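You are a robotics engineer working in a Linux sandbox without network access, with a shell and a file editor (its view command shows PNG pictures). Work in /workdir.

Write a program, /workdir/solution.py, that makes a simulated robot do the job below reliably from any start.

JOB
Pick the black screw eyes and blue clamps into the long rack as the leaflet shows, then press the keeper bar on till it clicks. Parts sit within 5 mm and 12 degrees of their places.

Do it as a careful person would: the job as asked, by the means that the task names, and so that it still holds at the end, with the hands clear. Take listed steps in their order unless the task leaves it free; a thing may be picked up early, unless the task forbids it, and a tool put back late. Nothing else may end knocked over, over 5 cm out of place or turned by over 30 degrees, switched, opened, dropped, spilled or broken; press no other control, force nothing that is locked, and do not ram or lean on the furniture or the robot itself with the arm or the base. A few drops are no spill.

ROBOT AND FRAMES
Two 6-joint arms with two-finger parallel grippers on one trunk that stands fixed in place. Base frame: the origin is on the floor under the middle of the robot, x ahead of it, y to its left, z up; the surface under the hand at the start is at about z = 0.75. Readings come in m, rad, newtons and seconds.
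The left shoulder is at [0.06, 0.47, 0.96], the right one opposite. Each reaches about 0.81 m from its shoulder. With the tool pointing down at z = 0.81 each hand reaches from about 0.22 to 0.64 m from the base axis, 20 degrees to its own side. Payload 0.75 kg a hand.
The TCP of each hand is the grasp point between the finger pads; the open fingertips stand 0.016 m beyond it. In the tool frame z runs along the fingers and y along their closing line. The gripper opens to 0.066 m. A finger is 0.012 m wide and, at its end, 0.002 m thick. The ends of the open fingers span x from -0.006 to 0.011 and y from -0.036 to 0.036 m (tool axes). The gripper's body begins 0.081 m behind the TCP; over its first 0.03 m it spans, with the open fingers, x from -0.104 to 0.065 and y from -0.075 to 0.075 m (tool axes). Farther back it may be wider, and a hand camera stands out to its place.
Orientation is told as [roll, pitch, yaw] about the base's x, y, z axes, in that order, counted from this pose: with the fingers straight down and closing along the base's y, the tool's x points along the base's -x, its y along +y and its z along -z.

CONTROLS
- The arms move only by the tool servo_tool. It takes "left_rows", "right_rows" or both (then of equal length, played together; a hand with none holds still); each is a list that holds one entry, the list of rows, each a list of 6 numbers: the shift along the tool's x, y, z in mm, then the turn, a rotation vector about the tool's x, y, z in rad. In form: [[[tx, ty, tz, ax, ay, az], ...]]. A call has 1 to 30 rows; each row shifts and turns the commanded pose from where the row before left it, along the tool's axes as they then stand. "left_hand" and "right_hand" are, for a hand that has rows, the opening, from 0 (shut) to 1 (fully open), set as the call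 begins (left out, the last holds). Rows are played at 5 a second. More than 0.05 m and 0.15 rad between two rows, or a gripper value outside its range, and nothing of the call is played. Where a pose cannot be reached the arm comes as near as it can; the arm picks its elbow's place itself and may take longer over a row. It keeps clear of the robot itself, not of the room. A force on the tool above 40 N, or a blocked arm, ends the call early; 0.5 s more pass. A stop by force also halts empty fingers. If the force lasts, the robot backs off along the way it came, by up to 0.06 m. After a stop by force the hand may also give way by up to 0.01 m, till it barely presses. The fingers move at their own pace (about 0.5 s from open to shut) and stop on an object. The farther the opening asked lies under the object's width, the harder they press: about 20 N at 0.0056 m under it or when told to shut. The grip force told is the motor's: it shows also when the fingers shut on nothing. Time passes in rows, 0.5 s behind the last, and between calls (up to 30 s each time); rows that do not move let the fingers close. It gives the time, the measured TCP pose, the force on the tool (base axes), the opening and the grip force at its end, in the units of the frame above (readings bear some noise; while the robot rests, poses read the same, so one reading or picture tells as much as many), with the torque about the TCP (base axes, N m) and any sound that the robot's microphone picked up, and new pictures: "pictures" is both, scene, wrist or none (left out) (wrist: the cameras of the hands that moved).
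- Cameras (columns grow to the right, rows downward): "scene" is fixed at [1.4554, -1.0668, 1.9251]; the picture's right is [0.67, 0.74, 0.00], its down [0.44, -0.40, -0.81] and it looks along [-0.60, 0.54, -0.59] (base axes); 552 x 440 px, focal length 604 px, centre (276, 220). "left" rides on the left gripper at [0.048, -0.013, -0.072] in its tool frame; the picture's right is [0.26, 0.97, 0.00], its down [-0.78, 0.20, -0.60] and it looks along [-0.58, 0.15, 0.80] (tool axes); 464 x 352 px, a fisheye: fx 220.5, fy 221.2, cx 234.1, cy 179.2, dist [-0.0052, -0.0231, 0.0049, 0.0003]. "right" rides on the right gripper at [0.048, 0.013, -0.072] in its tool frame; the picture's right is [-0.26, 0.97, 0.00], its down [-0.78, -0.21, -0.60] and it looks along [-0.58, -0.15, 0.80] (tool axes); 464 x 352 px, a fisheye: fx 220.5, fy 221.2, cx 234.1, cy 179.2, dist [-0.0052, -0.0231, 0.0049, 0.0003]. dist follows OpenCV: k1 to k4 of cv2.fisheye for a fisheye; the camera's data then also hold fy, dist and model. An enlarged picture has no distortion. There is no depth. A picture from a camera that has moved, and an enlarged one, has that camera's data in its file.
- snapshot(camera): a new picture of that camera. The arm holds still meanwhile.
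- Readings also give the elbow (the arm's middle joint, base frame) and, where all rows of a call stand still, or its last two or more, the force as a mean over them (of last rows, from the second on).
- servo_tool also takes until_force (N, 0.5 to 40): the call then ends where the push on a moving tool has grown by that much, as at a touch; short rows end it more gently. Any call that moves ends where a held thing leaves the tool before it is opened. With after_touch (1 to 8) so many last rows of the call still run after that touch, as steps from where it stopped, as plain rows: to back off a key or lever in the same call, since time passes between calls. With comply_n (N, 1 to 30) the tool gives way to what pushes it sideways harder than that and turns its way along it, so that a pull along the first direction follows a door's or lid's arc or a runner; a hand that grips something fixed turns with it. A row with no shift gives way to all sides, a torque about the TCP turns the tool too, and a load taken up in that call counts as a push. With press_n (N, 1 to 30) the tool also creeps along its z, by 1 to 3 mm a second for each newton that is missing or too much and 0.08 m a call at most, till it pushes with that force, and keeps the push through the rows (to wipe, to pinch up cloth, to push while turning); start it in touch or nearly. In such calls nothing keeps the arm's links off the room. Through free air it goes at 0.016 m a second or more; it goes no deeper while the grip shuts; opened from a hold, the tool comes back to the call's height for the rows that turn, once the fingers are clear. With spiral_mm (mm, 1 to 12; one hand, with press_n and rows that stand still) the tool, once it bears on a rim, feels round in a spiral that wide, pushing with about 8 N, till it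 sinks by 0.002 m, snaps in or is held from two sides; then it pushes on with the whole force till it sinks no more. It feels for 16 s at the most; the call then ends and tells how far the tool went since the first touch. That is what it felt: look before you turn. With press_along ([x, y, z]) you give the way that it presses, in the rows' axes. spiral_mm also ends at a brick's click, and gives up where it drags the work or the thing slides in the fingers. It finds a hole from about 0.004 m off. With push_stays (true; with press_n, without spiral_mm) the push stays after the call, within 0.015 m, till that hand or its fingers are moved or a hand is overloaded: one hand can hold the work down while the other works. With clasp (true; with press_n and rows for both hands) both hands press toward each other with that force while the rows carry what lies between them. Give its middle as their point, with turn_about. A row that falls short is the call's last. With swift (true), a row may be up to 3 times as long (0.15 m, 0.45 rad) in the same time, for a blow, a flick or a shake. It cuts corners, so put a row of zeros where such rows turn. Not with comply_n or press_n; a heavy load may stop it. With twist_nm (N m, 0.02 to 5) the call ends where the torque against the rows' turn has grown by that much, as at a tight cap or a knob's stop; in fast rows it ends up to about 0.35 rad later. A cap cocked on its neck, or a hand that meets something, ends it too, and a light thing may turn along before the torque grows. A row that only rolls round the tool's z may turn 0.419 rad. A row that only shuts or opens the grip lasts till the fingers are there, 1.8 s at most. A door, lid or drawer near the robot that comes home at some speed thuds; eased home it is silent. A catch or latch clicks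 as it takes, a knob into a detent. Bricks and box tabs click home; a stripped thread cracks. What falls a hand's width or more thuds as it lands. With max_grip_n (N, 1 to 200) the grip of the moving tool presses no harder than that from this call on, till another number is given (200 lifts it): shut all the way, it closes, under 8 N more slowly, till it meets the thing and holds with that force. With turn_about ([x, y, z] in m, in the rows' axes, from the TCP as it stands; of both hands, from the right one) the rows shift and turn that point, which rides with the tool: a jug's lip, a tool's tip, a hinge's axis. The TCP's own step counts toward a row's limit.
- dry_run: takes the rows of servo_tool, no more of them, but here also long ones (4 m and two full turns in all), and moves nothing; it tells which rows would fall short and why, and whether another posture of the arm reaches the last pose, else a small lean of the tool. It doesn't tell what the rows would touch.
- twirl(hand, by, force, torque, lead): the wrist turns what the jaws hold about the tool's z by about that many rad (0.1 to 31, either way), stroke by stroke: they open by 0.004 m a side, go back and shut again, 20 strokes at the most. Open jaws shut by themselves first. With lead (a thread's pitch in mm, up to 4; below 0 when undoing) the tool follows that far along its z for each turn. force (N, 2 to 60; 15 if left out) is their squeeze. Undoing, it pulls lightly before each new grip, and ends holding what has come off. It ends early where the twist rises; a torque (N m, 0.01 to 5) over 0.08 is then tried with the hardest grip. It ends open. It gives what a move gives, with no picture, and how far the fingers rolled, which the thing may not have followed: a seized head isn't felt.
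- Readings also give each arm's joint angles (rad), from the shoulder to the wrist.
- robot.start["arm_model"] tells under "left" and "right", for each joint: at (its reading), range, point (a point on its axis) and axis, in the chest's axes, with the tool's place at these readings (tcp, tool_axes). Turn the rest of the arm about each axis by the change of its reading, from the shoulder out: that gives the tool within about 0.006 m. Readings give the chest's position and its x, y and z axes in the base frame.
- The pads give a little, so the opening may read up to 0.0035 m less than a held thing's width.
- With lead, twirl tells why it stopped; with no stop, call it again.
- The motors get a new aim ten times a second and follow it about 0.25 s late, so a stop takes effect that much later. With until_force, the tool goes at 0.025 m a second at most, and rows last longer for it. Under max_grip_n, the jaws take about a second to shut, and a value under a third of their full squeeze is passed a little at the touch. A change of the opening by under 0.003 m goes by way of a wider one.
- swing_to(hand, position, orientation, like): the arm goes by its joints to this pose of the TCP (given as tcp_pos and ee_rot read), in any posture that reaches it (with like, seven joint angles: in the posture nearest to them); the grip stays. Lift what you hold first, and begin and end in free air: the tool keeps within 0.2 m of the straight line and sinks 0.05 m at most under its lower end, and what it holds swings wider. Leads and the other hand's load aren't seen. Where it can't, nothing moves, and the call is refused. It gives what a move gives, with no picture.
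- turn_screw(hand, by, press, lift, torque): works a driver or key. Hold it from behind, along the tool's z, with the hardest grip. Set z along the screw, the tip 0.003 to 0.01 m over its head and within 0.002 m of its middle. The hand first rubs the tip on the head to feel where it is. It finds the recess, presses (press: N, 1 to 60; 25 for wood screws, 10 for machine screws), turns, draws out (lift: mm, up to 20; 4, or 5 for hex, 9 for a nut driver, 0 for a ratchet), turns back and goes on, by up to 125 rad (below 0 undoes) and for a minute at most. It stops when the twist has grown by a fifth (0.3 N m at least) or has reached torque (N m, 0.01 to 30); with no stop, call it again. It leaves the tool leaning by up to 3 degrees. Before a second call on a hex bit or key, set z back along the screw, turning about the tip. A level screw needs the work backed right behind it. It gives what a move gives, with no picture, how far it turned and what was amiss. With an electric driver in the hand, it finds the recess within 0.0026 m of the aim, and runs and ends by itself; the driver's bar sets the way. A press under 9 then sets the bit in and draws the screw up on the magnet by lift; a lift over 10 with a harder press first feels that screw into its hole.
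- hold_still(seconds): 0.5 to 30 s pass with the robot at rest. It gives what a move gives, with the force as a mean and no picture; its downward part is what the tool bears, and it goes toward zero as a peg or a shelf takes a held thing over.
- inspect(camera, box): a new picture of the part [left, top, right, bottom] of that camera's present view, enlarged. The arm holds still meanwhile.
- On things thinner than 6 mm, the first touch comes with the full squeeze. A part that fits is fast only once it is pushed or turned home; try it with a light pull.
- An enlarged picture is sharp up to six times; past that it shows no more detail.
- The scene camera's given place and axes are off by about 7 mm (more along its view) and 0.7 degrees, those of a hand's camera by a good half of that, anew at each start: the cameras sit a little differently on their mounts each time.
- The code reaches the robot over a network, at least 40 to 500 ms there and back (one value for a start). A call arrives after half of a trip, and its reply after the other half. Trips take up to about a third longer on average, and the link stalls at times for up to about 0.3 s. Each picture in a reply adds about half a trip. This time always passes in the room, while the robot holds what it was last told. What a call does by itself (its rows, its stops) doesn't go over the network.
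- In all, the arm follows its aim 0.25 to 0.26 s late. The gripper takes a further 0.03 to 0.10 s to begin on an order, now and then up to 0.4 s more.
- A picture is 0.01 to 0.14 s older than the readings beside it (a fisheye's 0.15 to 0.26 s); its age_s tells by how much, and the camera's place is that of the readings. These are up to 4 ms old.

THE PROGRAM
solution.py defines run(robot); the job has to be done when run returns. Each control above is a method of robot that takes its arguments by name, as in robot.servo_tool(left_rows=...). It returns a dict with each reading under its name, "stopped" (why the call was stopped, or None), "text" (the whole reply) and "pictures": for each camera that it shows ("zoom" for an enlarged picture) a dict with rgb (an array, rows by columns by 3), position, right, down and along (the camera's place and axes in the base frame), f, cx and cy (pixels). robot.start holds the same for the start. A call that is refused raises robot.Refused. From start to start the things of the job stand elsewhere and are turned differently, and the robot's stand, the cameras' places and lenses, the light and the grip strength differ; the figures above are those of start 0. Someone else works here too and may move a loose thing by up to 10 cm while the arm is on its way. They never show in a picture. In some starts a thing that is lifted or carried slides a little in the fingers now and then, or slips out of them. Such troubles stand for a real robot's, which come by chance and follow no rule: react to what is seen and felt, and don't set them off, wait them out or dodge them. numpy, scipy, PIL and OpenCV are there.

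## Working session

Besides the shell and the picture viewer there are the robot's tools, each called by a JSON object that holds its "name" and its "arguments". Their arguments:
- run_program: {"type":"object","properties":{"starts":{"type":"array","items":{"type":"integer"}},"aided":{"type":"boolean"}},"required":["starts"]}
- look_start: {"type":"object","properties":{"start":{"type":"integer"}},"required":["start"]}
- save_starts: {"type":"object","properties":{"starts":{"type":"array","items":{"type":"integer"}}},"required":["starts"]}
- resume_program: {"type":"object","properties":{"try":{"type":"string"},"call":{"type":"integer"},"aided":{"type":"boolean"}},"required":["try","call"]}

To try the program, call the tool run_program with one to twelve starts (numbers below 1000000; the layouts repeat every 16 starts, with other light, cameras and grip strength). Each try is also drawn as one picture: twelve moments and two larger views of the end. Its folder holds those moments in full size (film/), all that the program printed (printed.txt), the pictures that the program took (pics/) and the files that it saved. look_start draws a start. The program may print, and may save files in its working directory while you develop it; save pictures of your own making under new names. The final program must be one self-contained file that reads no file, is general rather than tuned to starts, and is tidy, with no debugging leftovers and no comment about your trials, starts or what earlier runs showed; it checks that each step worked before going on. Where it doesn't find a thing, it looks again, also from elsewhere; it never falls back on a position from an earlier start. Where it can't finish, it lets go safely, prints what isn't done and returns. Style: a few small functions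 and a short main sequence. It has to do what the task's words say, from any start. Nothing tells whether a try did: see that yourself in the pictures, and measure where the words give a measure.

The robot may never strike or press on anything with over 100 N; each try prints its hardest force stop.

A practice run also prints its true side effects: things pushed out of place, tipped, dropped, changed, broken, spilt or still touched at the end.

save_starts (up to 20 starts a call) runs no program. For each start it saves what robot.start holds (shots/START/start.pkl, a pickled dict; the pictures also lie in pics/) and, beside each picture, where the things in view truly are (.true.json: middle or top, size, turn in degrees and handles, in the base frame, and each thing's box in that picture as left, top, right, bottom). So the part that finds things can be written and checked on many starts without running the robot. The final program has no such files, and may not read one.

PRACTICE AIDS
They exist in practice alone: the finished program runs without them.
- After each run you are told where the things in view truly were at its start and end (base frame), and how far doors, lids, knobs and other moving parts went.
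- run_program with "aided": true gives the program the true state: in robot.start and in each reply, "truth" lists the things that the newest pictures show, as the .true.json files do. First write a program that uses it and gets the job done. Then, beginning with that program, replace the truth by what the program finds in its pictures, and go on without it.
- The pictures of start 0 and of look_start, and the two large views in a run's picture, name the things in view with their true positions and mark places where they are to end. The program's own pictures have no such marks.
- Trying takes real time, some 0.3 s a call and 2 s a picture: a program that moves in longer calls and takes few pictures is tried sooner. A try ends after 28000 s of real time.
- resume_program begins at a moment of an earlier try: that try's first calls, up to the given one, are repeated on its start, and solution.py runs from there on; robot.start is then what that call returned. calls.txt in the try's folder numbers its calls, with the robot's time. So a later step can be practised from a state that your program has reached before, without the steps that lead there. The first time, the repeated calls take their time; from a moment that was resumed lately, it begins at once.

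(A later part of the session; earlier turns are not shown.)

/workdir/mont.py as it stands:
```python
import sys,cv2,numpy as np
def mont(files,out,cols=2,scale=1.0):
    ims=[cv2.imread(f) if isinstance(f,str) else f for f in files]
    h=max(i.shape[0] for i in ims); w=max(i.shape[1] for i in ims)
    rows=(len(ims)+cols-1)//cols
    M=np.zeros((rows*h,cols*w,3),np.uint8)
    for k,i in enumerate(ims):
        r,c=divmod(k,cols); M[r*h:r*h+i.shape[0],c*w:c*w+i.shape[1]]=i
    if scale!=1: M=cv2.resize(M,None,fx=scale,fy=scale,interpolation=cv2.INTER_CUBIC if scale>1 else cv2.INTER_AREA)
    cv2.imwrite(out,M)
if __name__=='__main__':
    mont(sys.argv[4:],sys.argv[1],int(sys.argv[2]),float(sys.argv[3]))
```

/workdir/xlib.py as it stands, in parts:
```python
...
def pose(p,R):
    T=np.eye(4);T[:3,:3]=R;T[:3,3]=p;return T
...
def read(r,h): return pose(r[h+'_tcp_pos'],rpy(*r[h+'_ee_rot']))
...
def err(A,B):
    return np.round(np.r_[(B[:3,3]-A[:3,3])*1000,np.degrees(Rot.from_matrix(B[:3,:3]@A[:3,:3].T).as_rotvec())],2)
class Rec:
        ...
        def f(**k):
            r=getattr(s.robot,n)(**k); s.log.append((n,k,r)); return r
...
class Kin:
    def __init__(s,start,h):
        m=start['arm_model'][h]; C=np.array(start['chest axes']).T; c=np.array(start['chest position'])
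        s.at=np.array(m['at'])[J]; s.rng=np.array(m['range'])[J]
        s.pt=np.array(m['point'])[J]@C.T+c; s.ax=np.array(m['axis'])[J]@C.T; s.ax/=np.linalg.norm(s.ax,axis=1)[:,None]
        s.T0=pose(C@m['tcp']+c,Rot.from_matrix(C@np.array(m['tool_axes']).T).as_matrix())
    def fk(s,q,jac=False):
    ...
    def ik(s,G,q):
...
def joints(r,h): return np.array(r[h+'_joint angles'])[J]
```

{"name": "run_program", "arguments": {"starts": [14,7,8], "aided": true}}

```text
start 14: the program ran to its end; ended at 206 s after 127 calls; force stops 0; side effects: none; picture: runs/007_start14/film.png
truly, at the start (base frame, m): peg rack middle [0.421, 0.005, 0.789], turned -89.0 degrees; black screw eye middle [0.339, 0.288, 0.763], turned -88.0 degrees; black screw eye middle [0.414, 0.281, 0.764], turned 109.0 degrees; black screw eye middle [0.319, -0.006, 0.764], turned 60.0 degrees; blue spring clamp middle [0.267, -0.175, 0.767], turned 88.0 degrees; blue spring clamp middle [0.273, 0.083, 0.767], turned -148.0 degrees; blue spring clamp middle [0.341, -0.228, 0.767], turned -47.0 degrees; keeper bar middle [0.459, -0.075, 0.775], turned -89.0 degrees; clamp lever middle [0.33, -0.24, 0.767], turned to -0.0 degrees (shut 0.0, open 27.0); clamp lever middle [0.283, -0.174, 0.767], turned to -0.0 degrees (shut 0.0, open 27.0); clamp lever middle [0.264, 0.096, 0.767], turned to -0.0 degrees (shut 0.0, open 27.0); test pad middle [0.373, 0.004, 0.755], turned -89.0 degrees; rack leaflet middle [0.383, -0.575, 0.883], turned -85.0 degrees; screw eye middle [0.696, -0.267, 0.793], turned -75.0 degrees; spring clamp middle [0.697, -0.16, 0.796], turned 60.0 degrees; clamp lever middle [0.712, -0.167, 0.796], turned to -0.0 degrees (shut 0.0, open 27.0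)
truly, at the end (base frame, m): peg rack middle [0.421, 0.005, 0.789], turned -89.0 degrees; black screw eye middle [0.339, 0.288, 0.763], turned -88.0 degrees; black screw eye middle [0.414, 0.281, 0.764], turned 109.0 degrees; black screw eye middle [0.319, -0.006, 0.764], turned 60.0 degrees; blue spring clamp middle [0.267, -0.175, 0.767], turned 88.0 degrees; blue spring clamp middle [0.273, 0.083, 0.767], turned -148.0 degrees; blue spring clamp middle [0.341, -0.228, 0.767], turned -47.0 degrees; keeper bar middle [0.459, -0.075, 0.775], turned -89.0 degrees; clamp lever middle [0.33, -0.24, 0.767], turned to -0.0 degrees (shut 0.0, open 27.0); clamp lever middle [0.283, -0.174, 0.767], turned to -0.0 degrees (shut 0.0, open 27.0); eye tray middle [0.562, 0.365, 0.766], turned -90.0 degrees; rack leaflet middle [0.383, -0.575, 0.883], turned -85.0 degrees
truly, parts that move: clamp lever turns from 0 (shut) to 27 (open) degrees: -0 at the start, -0 to -0 on the way, -0 at the end; clamp lever turns from 0 (shut) to 27 (open) degrees: -0 at the start, -0 to -0 on the way, -0 at the end; clamp lever turns from 0 (shut) to 27 (open) degrees: -0 at the start, -0 to -0 on the way, -0 at the end; clamp lever turns from 0 (shut) to 27 (open) degrees: -0 at the start, -0 to -0 on the way, -0 at the end

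start 7: the program ran to its end; ended at 187 s after 127 calls; force stops 0; side effects: none; picture: runs/007_start7/film.png
truly, at the start (base frame, m): peg rack middle [0.448, -0.074, 0.789], turned -87.0 degrees; black screw eye middle [0.384, 0.273, 0.759], turned 155.0 degrees; black screw eye middle [0.295, 0.161, 0.764], turned -100.0 degrees; black screw eye middle [0.332, -0.089, 0.764], turned 75.0 degrees; blue spring clamp middle [0.342, -0.289, 0.767], turned -79.0 degrees; blue spring clamp middle [0.268, 0.047, 0.768], turned -96.0 degrees; blue spring clamp middle [0.275, -0.138, 0.764], turned -79.0 degrees; keeper bar middle [0.523, -0.133, 0.758], turned -93.0 degrees; test pad middle [0.39, -0.02, 0.755], turned -90.0 degrees; clamp lever middle [0.269, 0.05, 0.752], turned to -0.0 degrees (shut 0.0, open 27.0); clamp lever middle [0.327, -0.293, 0.767], turned to -0.0 degrees (shut 0.0, open 27.0); clamp lever middle [0.262, -0.14, 0.756], turned to -0.0 degrees (shut 0.0, open 27.0); clamp tray middle [0.562, 0.21, 0.766], turned -90.0 degrees; rack leaflet middle [0.399, -0.563, 0.883], turned -92.0 degrees; screw eye middle [0.696, -0.267, 0.793], turned -74.0 degrees
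truly, at the end (base frame, m): peg rack middle [0.448, -0.074, 0.789], turned -87.0 degrees; black screw eye middle [0.384, 0.273, 0.759], turned 155.0 degrees; black screw eye middle [0.295, 0.161, 0.764], turned -100.0 degrees; black screw eye middle [0.332, -0.089, 0.764], turned 75.0 degrees; blue spring clamp middle [0.342, -0.289, 0.767], turned -79.0 degrees; blue spring clamp middle [0.268, 0.047, 0.768], turned -96.0 degrees; blue spring clamp middle [0.275, -0.138, 0.764], turned -79.0 degrees; keeper bar middle [0.523, -0.133, 0.758], turned -93.0 degrees; clamp lever middle [0.327, -0.293, 0.767], turned to -0.0 degrees (shut 0.0, open 27.0); clamp lever middle [0.262, -0.14, 0.756], turned to -0.0 degrees (shut 0.0, open 27.0); rack leaflet middle [0.399, -0.563, 0.883], turned -92.0 degrees; eye tray middle [0.562, 0.365, 0.766], turned -90.0 degrees; test pad middle [0.39, -0.02, 0.755], turned -90.0 degrees
truly, parts that move: clamp lever turns from 0 (shut) to 27 (open) degrees: -0 at the start, -0 to -0 on the way, -0 at the end; clamp lever turns from 0 (shut) to 27 (open) degrees: -0 at the start, -0 to -0 on the way, -0 at the end; clamp lever turns from 0 (shut) to 27 (open) degrees: -0 at the start, -0 to -0 on the way, -0 at the end; clamp lever turns from 0 (shut) to 27 (open) degrees: -0 at the start, -0 to -0 on the way, -0 at the end; clamp lever turns from 0 (shut) to 27 (open) degrees: -0 at the start, -0 to -0 on the way, -0 at the end

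start 8: the program ran to its end; ended at 212 s after 127 calls; force stops 0; side effects: none; picture: runs/007_start8/film.png
truly, at the start (base frame, m): peg rack middle [0.438, 0.18, 0.789], turned -90.0 degrees; black screw eye middle [0.441, 0.449, 0.764], turned 52.0 degrees; black screw eye middle [0.309, 0.409, 0.764], turned -98.0 degrees; black screw eye middle [0.464, -0.095, 0.764], turned 170.0 degrees; blue spring clamp middle [0.31, 0.039, 0.767], turned -176.0 degrees; blue spring clamp middle [0.307, 0.193, 0.767], turned 34.0 degrees; blue spring clamp middle [0.358, -0.077, 0.767], turned -1.0 degrees; keeper bar middle [0.475, 0.1, 0.775], turned -90.0 degrees; clamp lever middle [0.308, 0.054, 0.767], turned to -0.0 degrees (shut 0.0, open 27.0); clamp lever middle [0.358, -0.093, 0.767], turned to -0.0 degrees (shut 0.0, open 27.0); clamp lever middle [0.316, 0.18, 0.767], turned to -0.0 degrees (shut 0.0, open 27.0); test pad middle [0.39, 0.18, 0.755], turned -90.0 degrees; clamp tray middle [0.562, 0.41, 0.766], turned -90.0 degrees; eye tray middle [0.562, 0.565, 0.766], turned -90.0 degrees; rack leaflet middle [0.381, -0.387, 0.883], turned -92.0 degrees; spring clamp middle [0.697, 0.04, 0.796], turned 60.0 degrees
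truly, at the end (base frame, m): peg rack middle [0.438, 0.18, 0.789], turned -90.0 degrees; black screw eye middle [0.441, 0.449, 0.764], turned 52.0 degrees; black screw eye middle [0.309, 0.409, 0.764], turned -98.0 degrees; black screw eye middle [0.464, -0.095, 0.764], turned 170.0 degrees; blue spring clamp middle [0.31, 0.039, 0.767], turned -176.0 degrees; blue spring clamp middle [0.307, 0.193, 0.767], turned 34.0 degrees; blue spring clamp middle [0.358, -0.077, 0.767], turned -1.0 degrees; keeper bar middle [0.475, 0.1, 0.775], turned -90.0 degrees; test pad middle [0.39, 0.18, 0.755], turned -90.0 degrees; clamp lever middle [0.316, 0.18, 0.767], turned to -0.0 degrees (shut 0.0, open 27.0); clamp lever middle [0.308, 0.054, 0.767], turned to -0.0 degrees (shut 0.0, open 27.0); rack leaflet middle [0.381, -0.388, 0.883], turned -92.0 degrees; capture button middle [0.575, -0.57, 0.784], slid to -0.0 (shut 0.0, open 0.002); clamp tray middle [0.562, 0.41, 0.766], turned -90.0 degrees; clamp lever middle [0.358, -0.093, 0.767], turned to -0.0 degrees (shut 0.0, open 27.0); spring clamp middle [0.697, 0.04, 0.796], turned 60.0 degrees
truly, parts that move: clamp lever turns from 0 (shut) to 27 (open) degrees: -0 at the start, -0 to -0 on the way, -0 at the end; clamp lever turns from 0 (shut) to 27 (open) degrees: -0 at the start, -0 to -0 on the way, -0 at the end; clamp lever turns from 0 (shut) to 27 (open) degrees: -0 at the start, -0 to -0 on the way, -0 at the end; clamp lever turns from 0 (shut) to 27 (open) degrees: -0 at the start, -0 to -0 on the way, -0 at the end; clamp lever turns from 0 (shut) to 27 (open) degrees: -0 at the start, -0 to -0 on the way, -0 at the end; capture button slides from 0 (shut) to 2 (open) mm: -0 at the start, -0 to -0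 on the way, -0 at the end
```

```bash
cd /workdir; ls runs; python3 mont.py tmp/a.png 5 0.7 $(for d in runs/007* runs/008* runs/009*; do ls $d/pics/*zoom*.png | sed -n '1p;5p;26p;31p;59p'; done)
```

```text
002_start2
003_start2
004_start0
005_start0
006_start14
007_start14
007_start7
007_start8ls: cannot access 'runs/008*/pics/*zoom*.png': No such file or directory
ls: cannot access 'runs/009*/pics/*zoom*.png': No such file or directory
```

View /workdir/tmp/a.png

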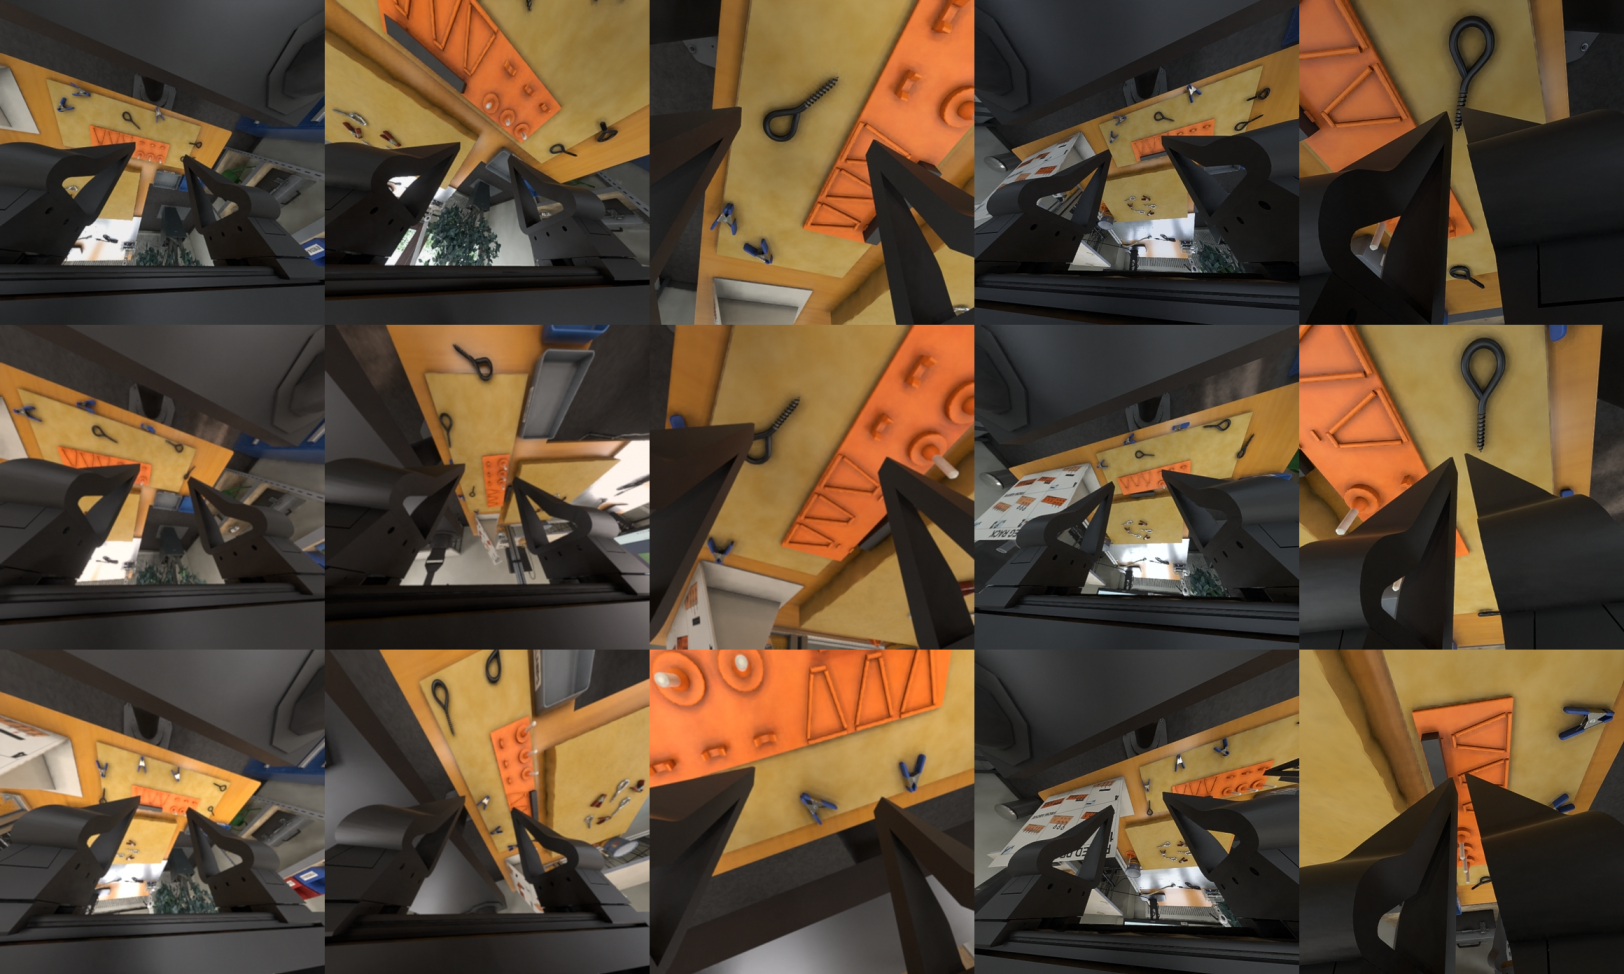

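```bash
cd /workdir; python3 - <<'EOF'
import pickle,numpy as np,cv2
from mont import mont
ims=[]
for i in range(16):
    s=pickle.load(open(f'shots/{i}/start.pkl','rb'))
    o=[]
    for h in ('left','right','scene'):
        im=s['pictures'][h]['rgb']; f=cv2.GaussianBlur(im.astype(np.float32),(0,0),0.8); R,G,B=f.transpose(2,0,1)
        m=((R-B)>0.35*R)&(R>50); hue=(G-B)[m]/(R-B)[m]
        H,e=np.histogram(hue,bins=50,range=(0,1)); Hs=np.convolve(H,[1,2,1],'same')/4
        pk=[round(e[k]+0.01,2).item() for k in range(1,49) if Hs[k]>Hs[k-1] and Hs[k]>=Hs[k+1] and Hs[k]>60]
        o.append(f'{h} {pk} sat {np.median(((R-B)/(R+1))[m]):.2f} R {np.median(R[m]):.0f}')
    print(i,' | '.join(o))
log=pickle.load(open('runs/007_start14/log.pkl','rb'))
Z=[r['pictures']['zoom']['rgb'][...,::-1] for n,k,r in log if n=='inspect']
mont([Z[i] for i in (25,27,29,55,57,59)],'tmp/a.png',3,1.15)
print([ (r['left_gripper_width'],r['right_gripper_width']) for n,k,r in log if n=='servo_tool' and ('left_hand' in k or 'right_hand' in k)])
EOF
```

```text
0 left [0.3700000047683716, 0.6100000143051147, 0.7699999809265137] sat 0.52 R 146 | right [0.3700000047683716, 0.5699999928474426, 0.7300000190734863] sat 0.52 R 154 | scene [0.029999999329447746, 0.3499999940395355, 0.550000011920929, 0.7099999785423279] sat 0.54 R 169
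1 left [0.3700000047683716, 0.5299999713897705, 0.6700000166893005] sat 0.61 R 174 | right [0.3700000047683716, 0.5699999928474426, 0.7099999785423279] sat 0.55 R 161 | scene [0.3499999940395355, 0.5299999713897705, 0.6899999976158142] sat 0.58 R 152
2 left [0.3700000047683716, 0.550000011920929, 0.6899999976158142] sat 0.56 R 191 | right [0.38999998569488525, 0.4699999988079071, 0.5899999737739563, 0.7699999809265137] sat 0.51 R 166 | scene [0.3700000047683716, 0.4699999988079071, 0.5899999737739563, 0.75] sat 0.54 R 142
3 left [0.3700000047683716, 0.550000011920929, 0.6700000166893005] sat 0.55 R 209 | right [0.3499999940395355, 0.5299999713897705, 0.6499999761581421] sat 0.57 R 160 | scene [0.33000001311302185, 0.3700000047683716, 0.5099999904632568, 0.5699999928474426, 0.6700000166893005] sat 0.54 R 203
4 left [0.3499999940395355, 0.550000011920929, 0.6499999761581421] sat 0.59 R 185 | right [0.3700000047683716, 0.5699999928474426, 0.7300000190734863] sat 0.53 R 157 | scene [0.3499999940395355, 0.550000011920929, 0.6899999976158142] sat 0.57 R 138
5 left [0.3499999940395355, 0.5099999904632568, 0.6499999761581421] sat 0.55 R 193 | right [0.3700000047683716, 0.5699999928474426, 0.7099999785423279] sat 0.51 R 174 | scene [0.33000001311302185, 0.5299999713897705, 0.6700000166893005] sat 0.54 R 171
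6 left [0.4099999964237213, 0.550000011920929, 0.6700000166893005] sat 0.54 R 239 | right [0.33000001311302185, 0.5299999713897705, 0.6499999761581421] sat 0.57 R 170 | scene [0.33000001311302185, 0.44999998807907104, 0.550000011920929, 0.7099999785423279] sat 0.55 R 160
7 left [0.33000001311302185, 0.5299999713897705, 0.6299999952316284] sat 0.60 R 180 | right [0.3499999940395355, 0.550000011920929, 0.7099999785423279] sat 0.54 R 158 | scene [0.33000001311302185, 0.4699999988079071, 0.6100000143051147] sat 0.60 R 156
8 left [0.38999998569488525, 0.550000011920929, 0.6299999952316284] sat 0.59 R 231 | right [0.3700000047683716, 0.550000011920929, 0.6700000166893005] sat 0.56 R 186 | scene [0.33000001311302185, 0.550000011920929, 0.7099999785423279] sat 0.56 R 144
9 left [0.3700000047683716, 0.5699999928474426, 0.7099999785423279] sat 0.58 R 188 | right [0.3700000047683716, 0.550000011920929, 0.6899999976158142] sat 0.59 R 145 | scene [0.029999999329447746, 0.38999998569488525, 0.550000011920929, 0.6899999976158142] sat 0.60 R 164
10 left [0.3700000047683716, 0.5899999737739563, 0.7699999809265137] sat 0.52 R 254 | right [0.25, 0.38999998569488525, 0.5899999737739563, 0.7099999785423279] sat 0.54 R 187 | scene [0.3700000047683716, 0.5699999928474426, 0.7099999785423279] sat 0.57 R 179
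11 left [0.3499999940395355, 0.5099999904632568, 0.6299999952316284] sat 0.62 R 196 | right [0.3700000047683716, 0.550000011920929, 0.6700000166893005] sat 0.60 R 155 | scene [0.3499999940395355, 0.5699999928474426, 0.7099999785423279] sat 0.61 R 153
12 left [0.4300000071525574, 0.5699999928474426, 0.6700000166893005] sat 0.58 R 226 | right [0.38999998569488525, 0.5699999928474426, 0.6899999976158142] sat 0.58 R 168 | scene [0.38999998569488525, 0.5699999928474426, 0.6899999976158142] sat 0.65 R 151
13 left [0.4099999964237213, 0.6499999761581421, 0.8100000023841858] sat 0.48 R 176 | right [0.3499999940395355, 0.5299999713897705, 0.6700000166893005] sat 0.55 R 184 | scene [0.3700000047683716, 0.550000011920929, 0.6299999952316284, 0.7099999785423279] sat 0.51 R 167
14 left [0.3700000047683716, 0.550000011920929, 0.6899999976158142] sat 0.56 R 179 | right [0.3499999940395355, 0.5699999928474426, 0.7099999785423279] sat 0.52 R 138 | scene [0.3499999940395355, 0.5299999713897705, 0.6700000166893005] sat 0.59 R 172
15 left [0.38999998569488525, 0.5699999928474426, 0.6899999976158142] sat 0.58 R 194 | right [0.5299999713897705, 0.6499999761581421] sat 0.56 R 218 | scene [0.07000000029802322, 0.3499999940395355, 0.5299999713897705, 0.6499999761581421, 0.75] sat 0.59 R 172
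[(0.0661, 0.066), (0.0399, 0.066), (0.0201, 0.066), (0.006, 0.066), (0.0, 0.066), (0.0658, 0.066), (0.0658, 0.066), (0.0658, 0.04), (0.0658, 0.0199), (0.0658, 0.0058), (0.0658, 0.0004), (0.0658, 0.0658)]
```

View /workdir/tmp/a.png

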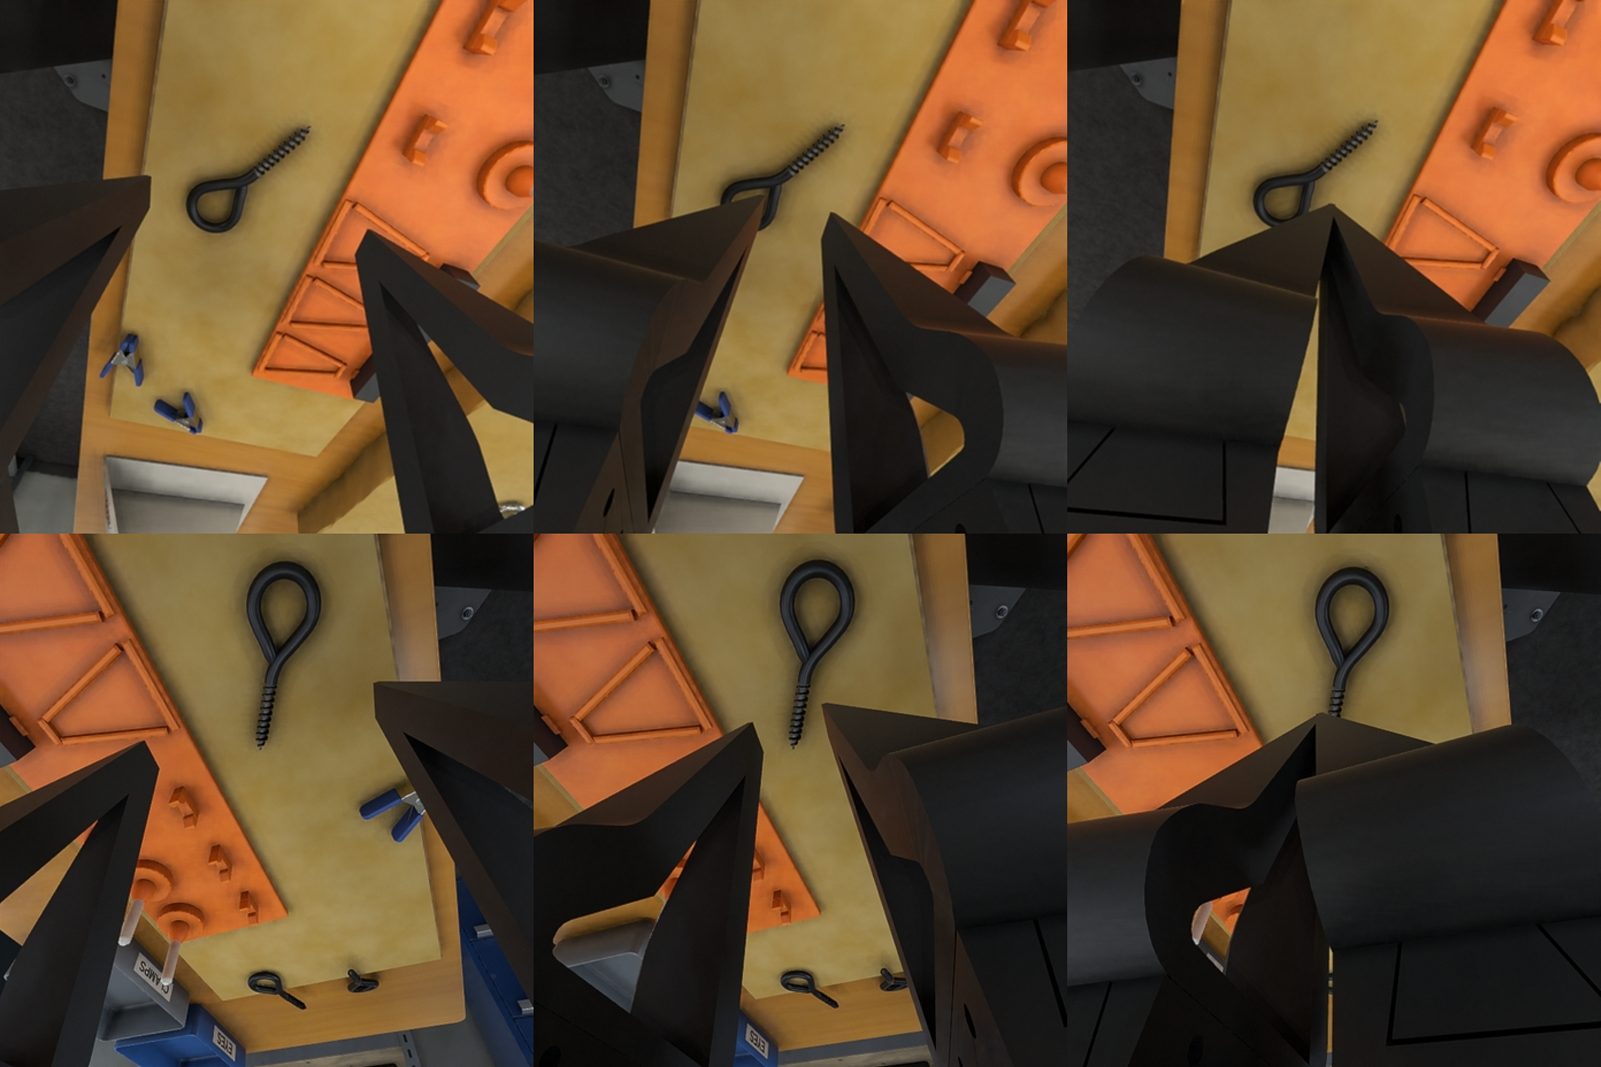

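```bash
cd /workdir; cat > vlib.py <<'EOF'
import cv2
from xlib import *
from scipy.optimize import least_squares
np.set_printoptions(suppress=True,linewidth=200,precision=3)
inv=np.linalg.inv
def unit(v): return v/np.linalg.norm(v,axis=-1,keepdims=True)
def apply(T,P): return np.asarray(P)@T[:3,:3].T+T[:3,3]
def twist(x): return pose(x[:3],Rot.from_rotvec(x[3:]).as_matrix())
def untwist(T): return np.r_[T[:3,3],Rot.from_matrix(T[:3,:3]).as_rotvec()]
DARK,BLUE,RACK,PALE=range(4)
def wire(points,radius,kind,out=(0,0,0),spread=-1,step=2.0):
    """rows: centre3 tangent3 out3 radius spread kind (mm in)"""
    P=np.array(points,float); rows=[]; rad=np.broadcast_to(radius,len(P))
    for a,b,ra,rb in zip(P[:-1],P[1:],rad[:-1],rad[1:]):
        n=max(1,round(np.linalg.norm(b-a)/step))
        for s in (np.arange(n)+0.5)/n:
            rows.append(np.r_[(a+s*(b-a))/1000,unit(b-a),out,(ra+s*(rb-ra))/1000,spread,kind])
    return np.array(rows)
def box(centre,size,radius,kind,step=2.0):
    h=np.array(size)/2-radius; rows=[]
    for i in range(3):
        for a in (-1,1):
            for b in (-1,1):
                o=np.roll([0,a,b],i); e=np.eye(3)[i]
                rows.append(wire([centre+h*(o-e),centre+h*(o+e)],radius,kind,o/2**.5,0.707,step))
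    return np.vstack(rows)
class View:
    def __init__(s,pic):
        s.rgb=pic['rgb']; s.f=pic['f']; s.c=np.array([pic['cx'],pic['cy']])-0.5
        s.told=pose(pic['position'],Rot.from_matrix(np.c_[pic['right'],pic['down'],pic['along']]).as_matrix())
        s.T=s.told
        R,G,B=cv2.GaussianBlur(pic['rgb'].astype(np.float32),(0,0),0.7).transpose(2,0,1)
        warm=(R-B>0.33*R)&(R-B>22); hue=(G-B)/np.maximum(R-B,1)
        rack=warm&(hue<0.47)&(hue>0.2)
        s.inside=np.stack([~warm&(R<110),(B-R>12)&(B>1.3*R),rack,~warm&(B>70)]).astype(np.float32)
        s.outside=np.stack([warm,warm,warm&~rack,warm]).astype(np.float32)
        s.signal=np.stack([B-R,B-R,2*(R+B*0.3-1.5*G),B-R])
    def project(s,P):
        Y=apply(inv(s.T),P); return Y[...,:2]/np.maximum(Y[...,2:],0.01)*s.f+s.c
    def rays(s,uv):
        uv=np.asarray(uv,float); return unit(np.concatenate([(uv-s.c)/s.f,np.ones(uv.shape[:-1]+(1,))],-1))@s.T[:3,:3].T
    def on_plane(s,uv,z):
        d=s.rays(uv); return s.T[:3,3]+d*((z-s.T[2,3])/np.minimum(d[...,2:],-1e-3))
from scipy.ndimage import map_coordinates
def outline(model,T,view):
    eye=apply(inv(T),view.T[:3,3])
    n=np.cross(model[:,3:6],unit(model[:,:3]-eye)); size=np.linalg.norm(n,axis=1); n/=size[:,None]+1e-9
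    m=np.vstack([model,model]); n=np.vstack([n,-n])
    keep=((n*m[:,6:9]).sum(1)>=m[:,10])&(np.r_[size,size]>0.25)
    m,n=m[keep],n[keep]
    return apply(T,m[:,:3]+n*m[:,9:10]),n@T[:3,:3].T,m[:,11],np.flatnonzero(keep)
def edges(view,P,N,kind,reach):
    """reach in m. returns found, offset (m) along N, m per px"""
    uv=view.project(P); Nc=N@view.T[:3,:3]; depth=(P-view.T[:3,3])@view.T[:3,2]
    d=unit(Nc[:,:2]); scale=depth/view.f*np.linalg.norm(Nc[:,:2],axis=1)
    ok=(depth>0.02)&(uv>3).all(1)&(uv<np.array(view.rgb.shape[1::-1])-4).all(1)
    span=np.clip(reach/np.maximum(scale,1e-5),2.5,40)
    L=int(span[ok].max(initial=3))+4; t=np.arange(-L,L+1)
    at=uv[:,None]+d[:,None]*t[:,None]
    co=[np.broadcast_to(kind[:,None],at.shape[:2]),at[...,1],at[...,0]]
    sig,ins,out=(map_coordinates(m,co,order=1) for m in (view.signal,view.inside,view.outside))
    g=np.roll(sig,1,1)-np.roll(sig,-1,1)
    gate=(np.maximum(np.roll(ins,1,1),np.roll(ins,2,1))>0.5)&(np.roll(out,-3,1)>0.5)&(np.abs(t)<=span[:,None])&(g>=np.roll(g,1,1))&(g>=np.roll(g,-1,1))&(g>6)
    score=gate*g*np.exp(-1.5*(t/span[:,None])**2)
    k=np.clip(score.argmax(1),1,2*L-1); i=np.arange(len(k))
    a,b,c=g[i,k-1],g[i,k],g[i,k+1]
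    off=t[k]+np.clip(0.5*(a-c)/np.minimum(a-2*b+c,-1e-6),-.5,.5)
    return ok&(score[i,k]>0),off*scale,scale,ok
def fit(model,T,views,reaches=(0.02,0.012,0.008,0.005,0.003,0.002,0.0015),sigma=(0.05,)*3+(0.2,)*3):
    T0=T; W=np.diag(1/np.array(sigma)**2)
    for reach in reaches:
        A=[];b=[];sc=[];tot=0
        for v in views:
            P,N,kind,_=outline(model,T,v); f,off,scale,ok=edges(v,P,N,kind,reach); tot+=ok.sum()
            p=apply(inv(T),P[f]); n=N[f]@T[:3,:3]
            A.append(np.c_[n,np.cross(p,n)]); b.append(off[f]); sc.append(scale[f])
        A=np.vstack(A);b=np.concatenate(b);sc=np.hypot(np.concatenate(sc),0.0003)
        x=np.zeros(6); e=untwist(inv(T0)@T)
        for c in (1,0.5,0.25,0.2):
            w=1/(1+((b-A@x)/np.maximum(c*reach,0.5*sc))**2)/sc**2
            H=A.T@(A*w[:,None]); x=np.linalg.solve(H+W,A.T@(w*b)-W@e)
        T=T@twist(x)
    good=np.abs(b-A@x)<sc
    return T,H,good.sum(),good.sum()/max(1,len(good))
def draw(view,items,sc=1.0):
    im=cv2.resize(view.rgb[...,::-1].copy(),None,fx=sc,fy=sc,interpolation=cv2.INTER_CUBIC)
    for model,T in items:
        P,N,kind,_=outline(model,T,view); f,off,scale,ok=edges(view,P,N,kind,0.0015)
        for u,g,o in zip(view.project(P),f&(np.abs(off)<np.hypot(scale,0.0003)),ok):
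            if o: cv2.circle(im,tuple(np.round(((u+0.5)*sc-0.5)*16).astype(int).tolist()),14,(0,255,0) if g else (255,0,255),-1,cv2.LINE_AA,4)
    return im
def rack_model(px=25,py=86,pitch=47,L=330,Wd=100,r=1.0,pr=4):
    return np.vstack([box(np.array([0,0,-3]),(Wd,L,6),r,RACK,4)]+[wire([(px,py+k*pitch,24),(px,py+k*pitch,47)],pr,PALE) for k in (-1,0,1)])
def load(run):
    log=pickle.load(open(f'runs/{run}/log.pkl','rb')); out=[]; last=log[0][2]
    for n,k,r in log[1:]:
        if n=='inspect':
            v=View(r['pictures']['zoom']); v.h=k['camera']; v.r=last; v.truth=r.get('truth'); out.append(v)
        elif 'time' in r: last=r
    return log[0][2],out
def find_rack(v):
    n,lab,st,_=cv2.connectedComponentsWithStats(cv2.morphologyEx(v.inside[RACK].astype(np.uint8),cv2.MORPH_OPEN,np.ones((3,3))))
    k=1+st[1:,4].argmax(); P=v.on_plane(np.argwhere(lab==k)[:,::-1],0.767)
    return P
EOF
cat > an2.py <<'EOF'
from vlib import *
from mont import mont
import sys
M=rack_model(); res={}
for run in ['007_start14','007_start7','007_start8']:
    st,V=load(run); t=[t for t in st['truth'] if t['name']=='peg rack'][0]
    W=pose([*t['centre'][:2],0.767],Rot.from_euler('z',t['yaw']+90,degrees=True).as_matrix())
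    ims=[];rng=np.random.default_rng(0); E0=np.eye(4)
    for i,v in enumerate(V):
        best=None
        for k in range(8):
            v.T=v.told@(E0 if k==0 else twist(np.r_[0,0,0,rng.normal(0,0.04,3)]))
            T,H,n,q=fit(M,W,[v])
            C=W@inv(T)@v.T
            if best is None or n>best[2]: best=(C,H,n,q)
        v.T,H,n,q=best; 
        tool=read(v.r,v.h); true=v.T@inv(v.told)@tool
        if n>80: E0=inv(v.told)@v.T
        if run=='007_start14' and i<30: print(i,v.h,n,round(q,2),joints(v.r,v.h),err(tool,true))
        res[run,i]=(v.h,v.told,v.T,H,n,q,joints(v.r,v.h),tool,W)
        ims.append(draw(v,[(M,W)]))
    if run=='007_start14': mont(ims[1:9],'tmp/a.png',4,0.9)
pickle.dump(res,open('tmp/res.pkl','wb'))
EOF
time python3 an2.py
```

```text
0 left 163 0.97 [0.846 0.503 0.958 0.154 1.817 0.873] [-3.39  3.63  0.38  1.04  0.61  0.62]
1 left 129 0.98 [ 1.005  0.784  1.035 -0.25   1.492  1.691] [-2.89  1.28  0.66  1.12 -0.06  0.92]
2 left 180 0.86 [0.808 0.742 0.744 0.061 1.484 1.473] [-3.4   2.61 -2.03  0.59  0.73  0.55]
3 left 169 0.98 [ 0.923  0.803  0.642 -0.089  1.857 -0.227] [6.16 6.81 0.96 1.25 2.25 0.9 ]
4 left 155 0.96 [ 0.784  0.695  1.03  -0.072  1.229  1.138] [-4.51  2.66 -1.1   0.86  0.44  0.51]
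5 left 141 1.0 [ 0.942  0.808  0.656 -0.272  1.742  2.176] [-2.76 -0.05 -1.68  1.07 -0.09  0.69]
6 left 213 1.0 [ 0.757  0.548  1.103  0.082  1.349 -0.012] [-0.2   2.77 -0.74  1.73  1.58  0.55]
7 left 177 1.0 [ 1.     0.349  1.656 -0.087  0.909  1.677] [-3.76 -0.49 -0.64  1.4   0.33  0.93]
8 left 129 0.98 [ 0.918  0.75   0.995 -0.276  1.464  1.805] [-2.37  1.58 -0.53  0.83  0.47  0.77]
9 left 140 0.99 [0.897 0.579 1.407 0.276 0.686 0.848] [-2.78  1.09 -3.    1.25  1.25  0.27]
10 left 209 1.0 [ 0.771  0.337  1.408  0.059  1.264 -1.086] [-7.54  6.69 -5.68  0.93 -1.62  0.62]
11 left 144 1.0 [1.005 0.733 0.883 0.051 1.497 0.707] [-2.05  2.8  -0.52  1.58  0.59  0.87]
12 left 247 1.0 [0.445 0.298 1.696 0.466 1.122 2.375] [-3.71 -0.27 -1.24  0.13  0.25  0.32]
13 left 156 1.0 [0.737 0.44  1.529 0.08  0.981 2.068] [-5.23 -1.43 -0.47  1.34 -0.47  0.41]
14 left 155 0.99 [1.065 0.628 1.002 0.072 1.314 2.431] [-0.85 -0.31 -1.91  1.12  0.1   0.71]
15 left 183 0.99 [ 1.101  0.731  0.859 -0.194  1.534  2.295] [-0.82  1.1  -0.93  0.93  0.16  0.71]
16 left 169 1.0 [0.78  0.857 0.88  0.117 1.237 1.824] [-4.7   1.16 -0.42  0.82 -0.2   0.48]
17 left 139 1.0 [ 0.892  0.675  1.171 -0.091  1.082  2.222] [-2.11  0.69 -2.07  0.97  0.17  0.53]
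18 left 136 0.98 [ 1.072  0.679  0.892 -0.18   1.669  0.368] [0.58 2.36 1.8  1.78 0.9  1.22]
19 left 210 1.0 [ 0.819  0.675  0.92  -0.136  1.339  0.162] [-2.98  5.73 -0.84  1.06  0.51  0.77]
20 left 180 0.94 [ 0.274 -0.009  1.995  0.663  1.075 -0.063] [-11.27   1.62  -4.41  -0.21  -0.29  -0.27]
21 left 246 1.0 [ 0.456  0.501  1.216  0.26   1.363 -0.18 ] [-5.66  5.64 -2.48  0.39  0.89  0.21]
22 left 112 0.99 [ 1.016  0.422  1.517 -0.077  1.138  0.482] [-1.21  6.03  5.62  0.77  1.81  0.61]
23 left 134 1.0 [0.986 0.599 1.084 0.009 1.494 2.321] [ 0.8  -1.24  0.52  1.33  0.83  0.61]
24 left 158 0.99 [0.721 0.459 1.62  0.274 0.813 1.461] [-5.58 -1.3  -1.44  1.5  -0.08  0.26]
25 left 100 1.0 [ 1.058  0.735  1.112  0.002  1.306 -0.433] [2.38 6.86 1.14 1.55 0.83 0.73]
26 left 91 0.99 [ 1.058  0.735  1.11   0.002  1.306 -0.44 ] [2.72 7.36 1.09 1.48 0.87 0.73]
27 left 71 1.0 [ 1.058  0.735  1.11   0.002  1.306 -0.44 ] [2.71 7.23 1.19 1.51 0.9  0.73]
28 left 55 1.0 [ 1.058  0.737  1.108  0.002  1.306 -0.442] [ 2.29  4.86 -0.76  1.62  0.34  0.78]
29 left 46 1.0 [ 1.058  0.737  1.108  0.002  1.3   -0.442] [  7.01 -16.33  13.45   1.21   4.62   0.57]
real	0m22.155s
user	0m20.440s
sys	0m1.844s
```

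View /workdir/tmp/a.png

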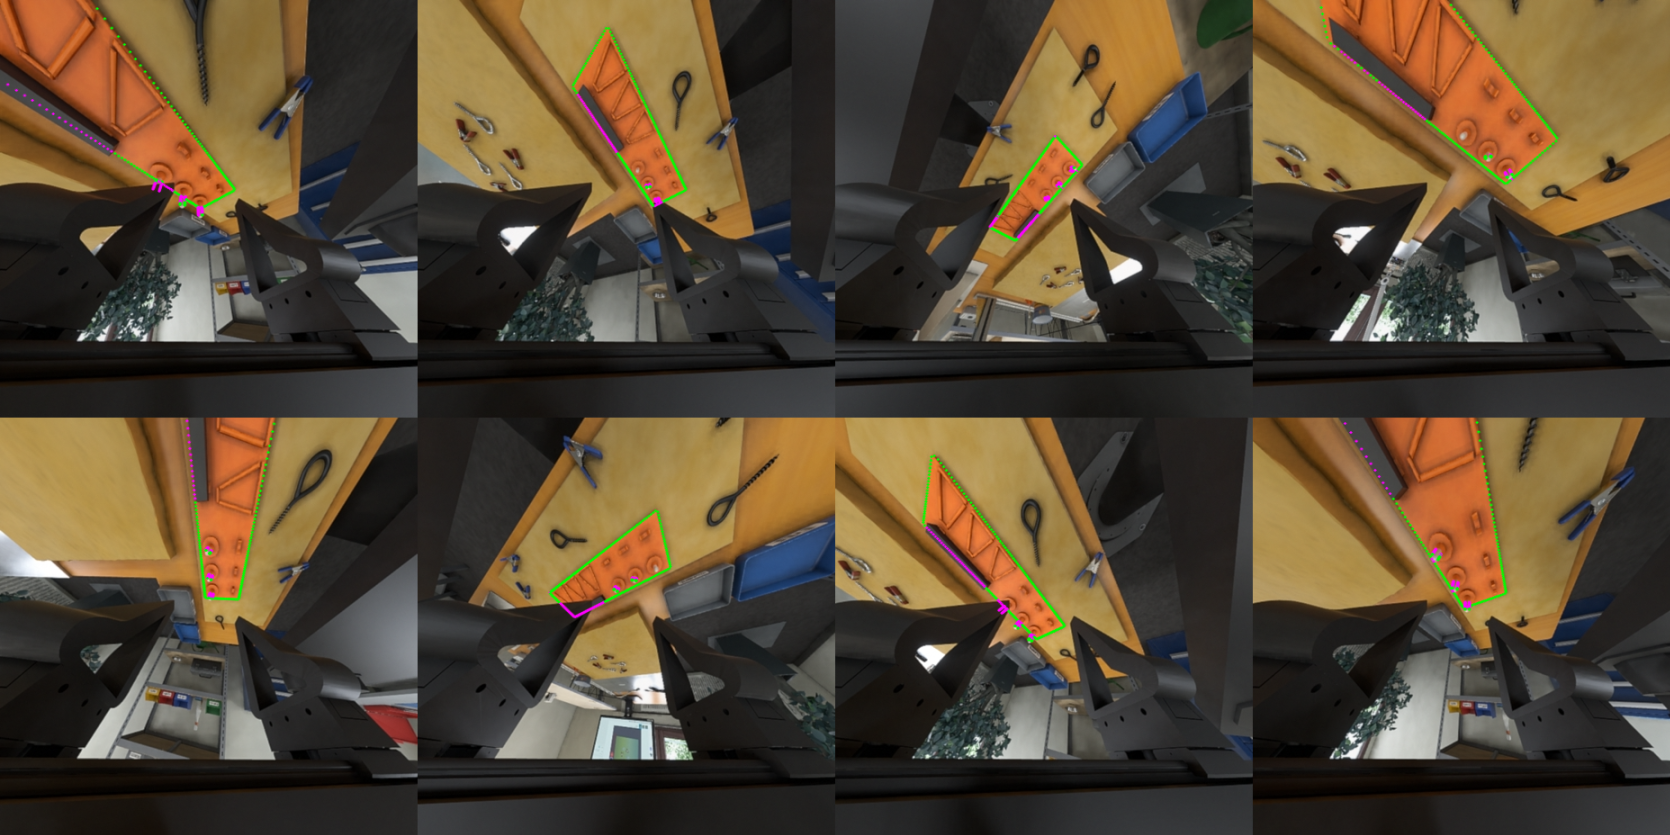

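```bash
cd /workdir; cat > an3.py <<'EOF'
from vlib import *
res=pickle.load(open('tmp/res.pkl','rb'))
for run in ['007_start14','007_start7','007_start8']:
    st=pickle.load(open(f'runs/{run}/log.pkl','rb'))[0][2]
    for h in ('left','right'):
        K=Kin(st,h); D=[]; prev=joints(st,h)
        for (r,i),(hh,told,T,H,n,q,j,tool,W) in res.items():
            if r!=run or hh!=h or i%30>25: continue
            qq=K.ik(tool,j); dirn=np.sign(qq-prev); prev=qq
            if n<100 or q<0.9: continue
            F,Jm=K.fk(qq,True)
            g=np.array([ (Jm[:3,k]+np.cross(Jm[3:,k],-0.12*F[:3,2]))[2] for k in range(6)])
            C=inv(inv(H+np.eye(6))*4+np.diag([0.0002]*3+[0.001]*3)**2)
            D.append((qq,dirn,g,inv(K.fk(qq))@told,T,np.linalg.cholesky(C).T,W,tool))
        def model(x,d):
            qq,dirn,g,X,T,L,W,tool=d
            return twist(x[24:30])@K.fk(qq+x[:6]+x[12:18]*g+x[18:24]*dirn+x[30:36]*(qq-[.8,.6,1,0,1.3,0])+x[36:42]*np.tanh(g/0.005))@X@twist(x[6:12])
        for name,use in (('off+mount+base',[0,1,4]),('+sag',[0,1,2,4]),('+sag+backlash',[0,1,2,3,4]),('+sag+gain',[0,1,2,4,5]),('all',[0,1,2,3,4,5,6])):
            sig=np.array([[.03]*6,[.004]*3+[.007]*3,[.03,.03,.03,.3,.3,.3],[.01]*6,[.001]*3+[.001,.001,.007],[.02]*6,[.001,.001,.001,.01,.01,.001]])
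            idx=np.concatenate([np.arange(6)+6*u for u in use])
            def f(y):
                x=np.zeros(42);x[idx]=y
                return np.concatenate([d[5]@untwist(inv(d[6])@model(x,d)@inv(d[4])@d[6]) for d in D]+[y/sig.ravel()[idx]])
            s=least_squares(f,np.zeros(len(idx)),x_scale=0.01,max_nfev=6); x=np.zeros(42);x[idx]=s.x
            E=np.array([err(model(x,d)@inv(d[3]),d[4]@inv(d[3])) for d in D])
            print(run,h,len(D),name,round(np.sqrt(np.mean(s.fun**2)),2),E.std(0))
        print(np.round(x.reshape(7,6)*1000,1).tolist())
EOF
time python3 an3.py
```

```text
007_start14 left 25 off+mount+base 0.52 [2.588 1.355 1.881 0.353 0.818 0.136]
007_start14 left 25 +sag 0.49 [2.533 1.374 1.87  0.355 0.814 0.135]
007_start14 left 25 +sag+backlash 0.48 [2.512 1.356 1.862 0.357 0.812 0.134]
007_start14 left 25 +sag+gain 0.46 [2.543 1.403 1.845 0.362 0.817 0.123]
007_start14 left 25 all 0.44 [2.534 1.362 1.851 0.366 0.827 0.119]
[[-5.2, -0.1, -0.8, -5.2, 16.3, 7.6], [2.1, -0.9, -2.5, 4.5, -1.4, -2.0], [-0.0, -7.7, -6.0, -17.9, 29.7, -0.4], [-0.1, 0.0, 0.1, -0.1, 0.4, 0.4], [-0.0, -0.8, 0.2, 1.2, -0.7, -1.2], [-3.3, -4.5, -0.6, 3.9, 1.5, -0.6], [0.0, 0.0, 0.0, 0.1, -0.6, -0.0]]
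007_start14 right 25 off+mount+base 0.71 [2.133 2.558 1.882 0.507 0.656 0.197]
007_start14 right 25 +sag 0.68 [2.124 2.649 1.903 0.531 0.654 0.196]
007_start14 right 25 +sag+backlash 0.65 [2.104 2.612 1.895 0.523 0.652 0.198]
007_start14 right 25 +sag+gain 0.58 [1.997 2.558 1.949 0.517 0.652 0.223]
007_start14 right 25 all 0.56 [1.989 2.57  1.91  0.517 0.654 0.22 ]
[[5.5, 1.3, -0.5, -13.5, 15.0, 32.8], [2.0, 4.0, 6.6, 7.5, -3.9, -1.1], [-0.0, 8.8, 9.5, -13.4, -209.7, -0.2], [-0.0, 0.1, 0.3, 0.1, 0.1, 0.0], [0.2, -1.4, -0.6, 1.8, 0.6, 1.3], [-6.7, -0.9, 0.5, -3.9, 6.2, 0.6], [-0.0, -0.0, 0.0, -0.3, 0.6, -0.0]]
007_start7 left 24 off+mount+base 0.78 [3.867 3.005 6.4   1.082 1.248 0.227]
007_start7 left 24 +sag 0.76 [3.868 3.012 6.403 1.08  1.248 0.226]
007_start7 left 24 +sag+backlash 0.72 [3.852 3.007 6.39  1.077 1.257 0.229]
007_start7 left 24 +sag+gain 0.7 [3.836 2.952 6.398 1.088 1.247 0.221]
007_start7 left 24 all 0.62 [3.864 2.941 6.403 1.079 1.258 0.235]
[[7.3, 19.9, -6.2, -45.2, 19.9, 21.9], [-5.3, 2.0, -1.1, -5.1, 9.6, 6.5], [-0.0, 20.2, 11.5, -15.9, -57.9, 0.3], [0.2, 0.2, 0.4, -0.5, -0.5, -1.8], [0.2, -0.5, 0.4, 1.1, -0.4, -6.7], [-2.4, 11.6, 9.2, 3.8, 10.9, 1.8], [-0.0, -0.0, 0.0, 0.4, -2.2, 0.0]]
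007_start7 right 26 off+mount+base 0.75 [1.557 1.687 0.923 0.296 0.546 0.124]
007_start7 right 26 +sag 0.71 [1.593 1.673 0.941 0.306 0.541 0.128]
007_start7 right 26 +sag+backlash 0.65 [1.461 1.647 0.985 0.302 0.537 0.132]
007_start7 right 26 +sag+gain 0.63 [1.48  1.538 1.039 0.303 0.522 0.147]
007_start7 right 26 all 0.59 [1.42  1.559 1.043 0.303 0.521 0.145]
[[4.3, 9.1, 0.1, -34.6, 7.6, -14.0], [0.2, -3.6, -2.2, 6.1, -6.6, -6.1], [-0.0, 8.8, -1.6, -92.8, -96.9, -0.5], [-0.3, -0.0, -0.3, -0.0, 0.1, -0.2], [0.3, -0.6, -0.6, 0.5, -0.1, 5.0], [-5.4, -0.3, 3.9, 3.9, 11.4, 0.1], [-0.0, -0.0, -0.0, -0.1, -0.5, -0.0]]
007_start8 left 25 off+mount+base 0.8 [2.954 3.074 3.519 0.591 0.967 0.222]
007_start8 left 25 +sag 0.78 [2.954 3.114 3.526 0.598 0.973 0.22 ]
007_start8 left 25 +sag+backlash 0.75 [2.91  3.119 3.521 0.595 0.979 0.222]
007_start8 left 25 +sag+gain 0.75 [2.937 3.097 3.5   0.595 0.965 0.203]
007_start8 left 25 all 0.7 [2.864 3.085 3.49  0.593 0.967 0.207]
[[16.1, 1.3, 5.1, -81.3, 11.0, 6.2], [-3.8, -4.8, -5.7, 0.7, 5.3, 4.4], [0.0, -18.2, 21.0, 13.9, -2.8, 0.1], [0.1, 0.3, -0.0, 0.4, -0.7, -0.2], [0.2, -0.7, 0.2, 2.3, -1.0, -8.7], [-4.6, -6.6, -0.2, 4.3, -0.0, 0.7], [-0.0, -0.0, -0.0, -1.5, -0.2, 0.0]]
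007_start8 right 25 off+mount+base 0.6 [2.308 1.277 2.166 0.332 0.737 0.194]
007_start8 right 25 +sag 0.57 [2.332 1.298 2.235 0.321 0.735 0.196]
007_start8 right 25 +sag+backlash 0.51 [2.277 1.285 2.263 0.327 0.737 0.186]
007_start8 right 25 +sag+gain 0.5 [2.408 1.228 2.363 0.33  0.739 0.191]
007_start8 right 25 all 0.43 [2.353 1.232 2.331 0.337 0.733 0.18 ]
[[2.0, 17.8, -21.4, -18.8, 20.7, 39.7], [-0.3, -2.6, 0.4, -2.6, -2.1, 1.2], [-0.0, -2.2, -2.0, 28.2, -243.7, -0.1], [0.5, 0.1, -0.1, -0.2, -0.2, -0.3], [-0.1, 0.3, -0.1, -0.4, -0.4, -0.7], [-5.7, 3.0, 9.1, 0.6, 15.9, -1.3], [0.0, -0.0, 0.0, 0.4, 0.6, -0.0]]
real	0m16.665s
user	0m19.700s
sys	0m0.116s
```

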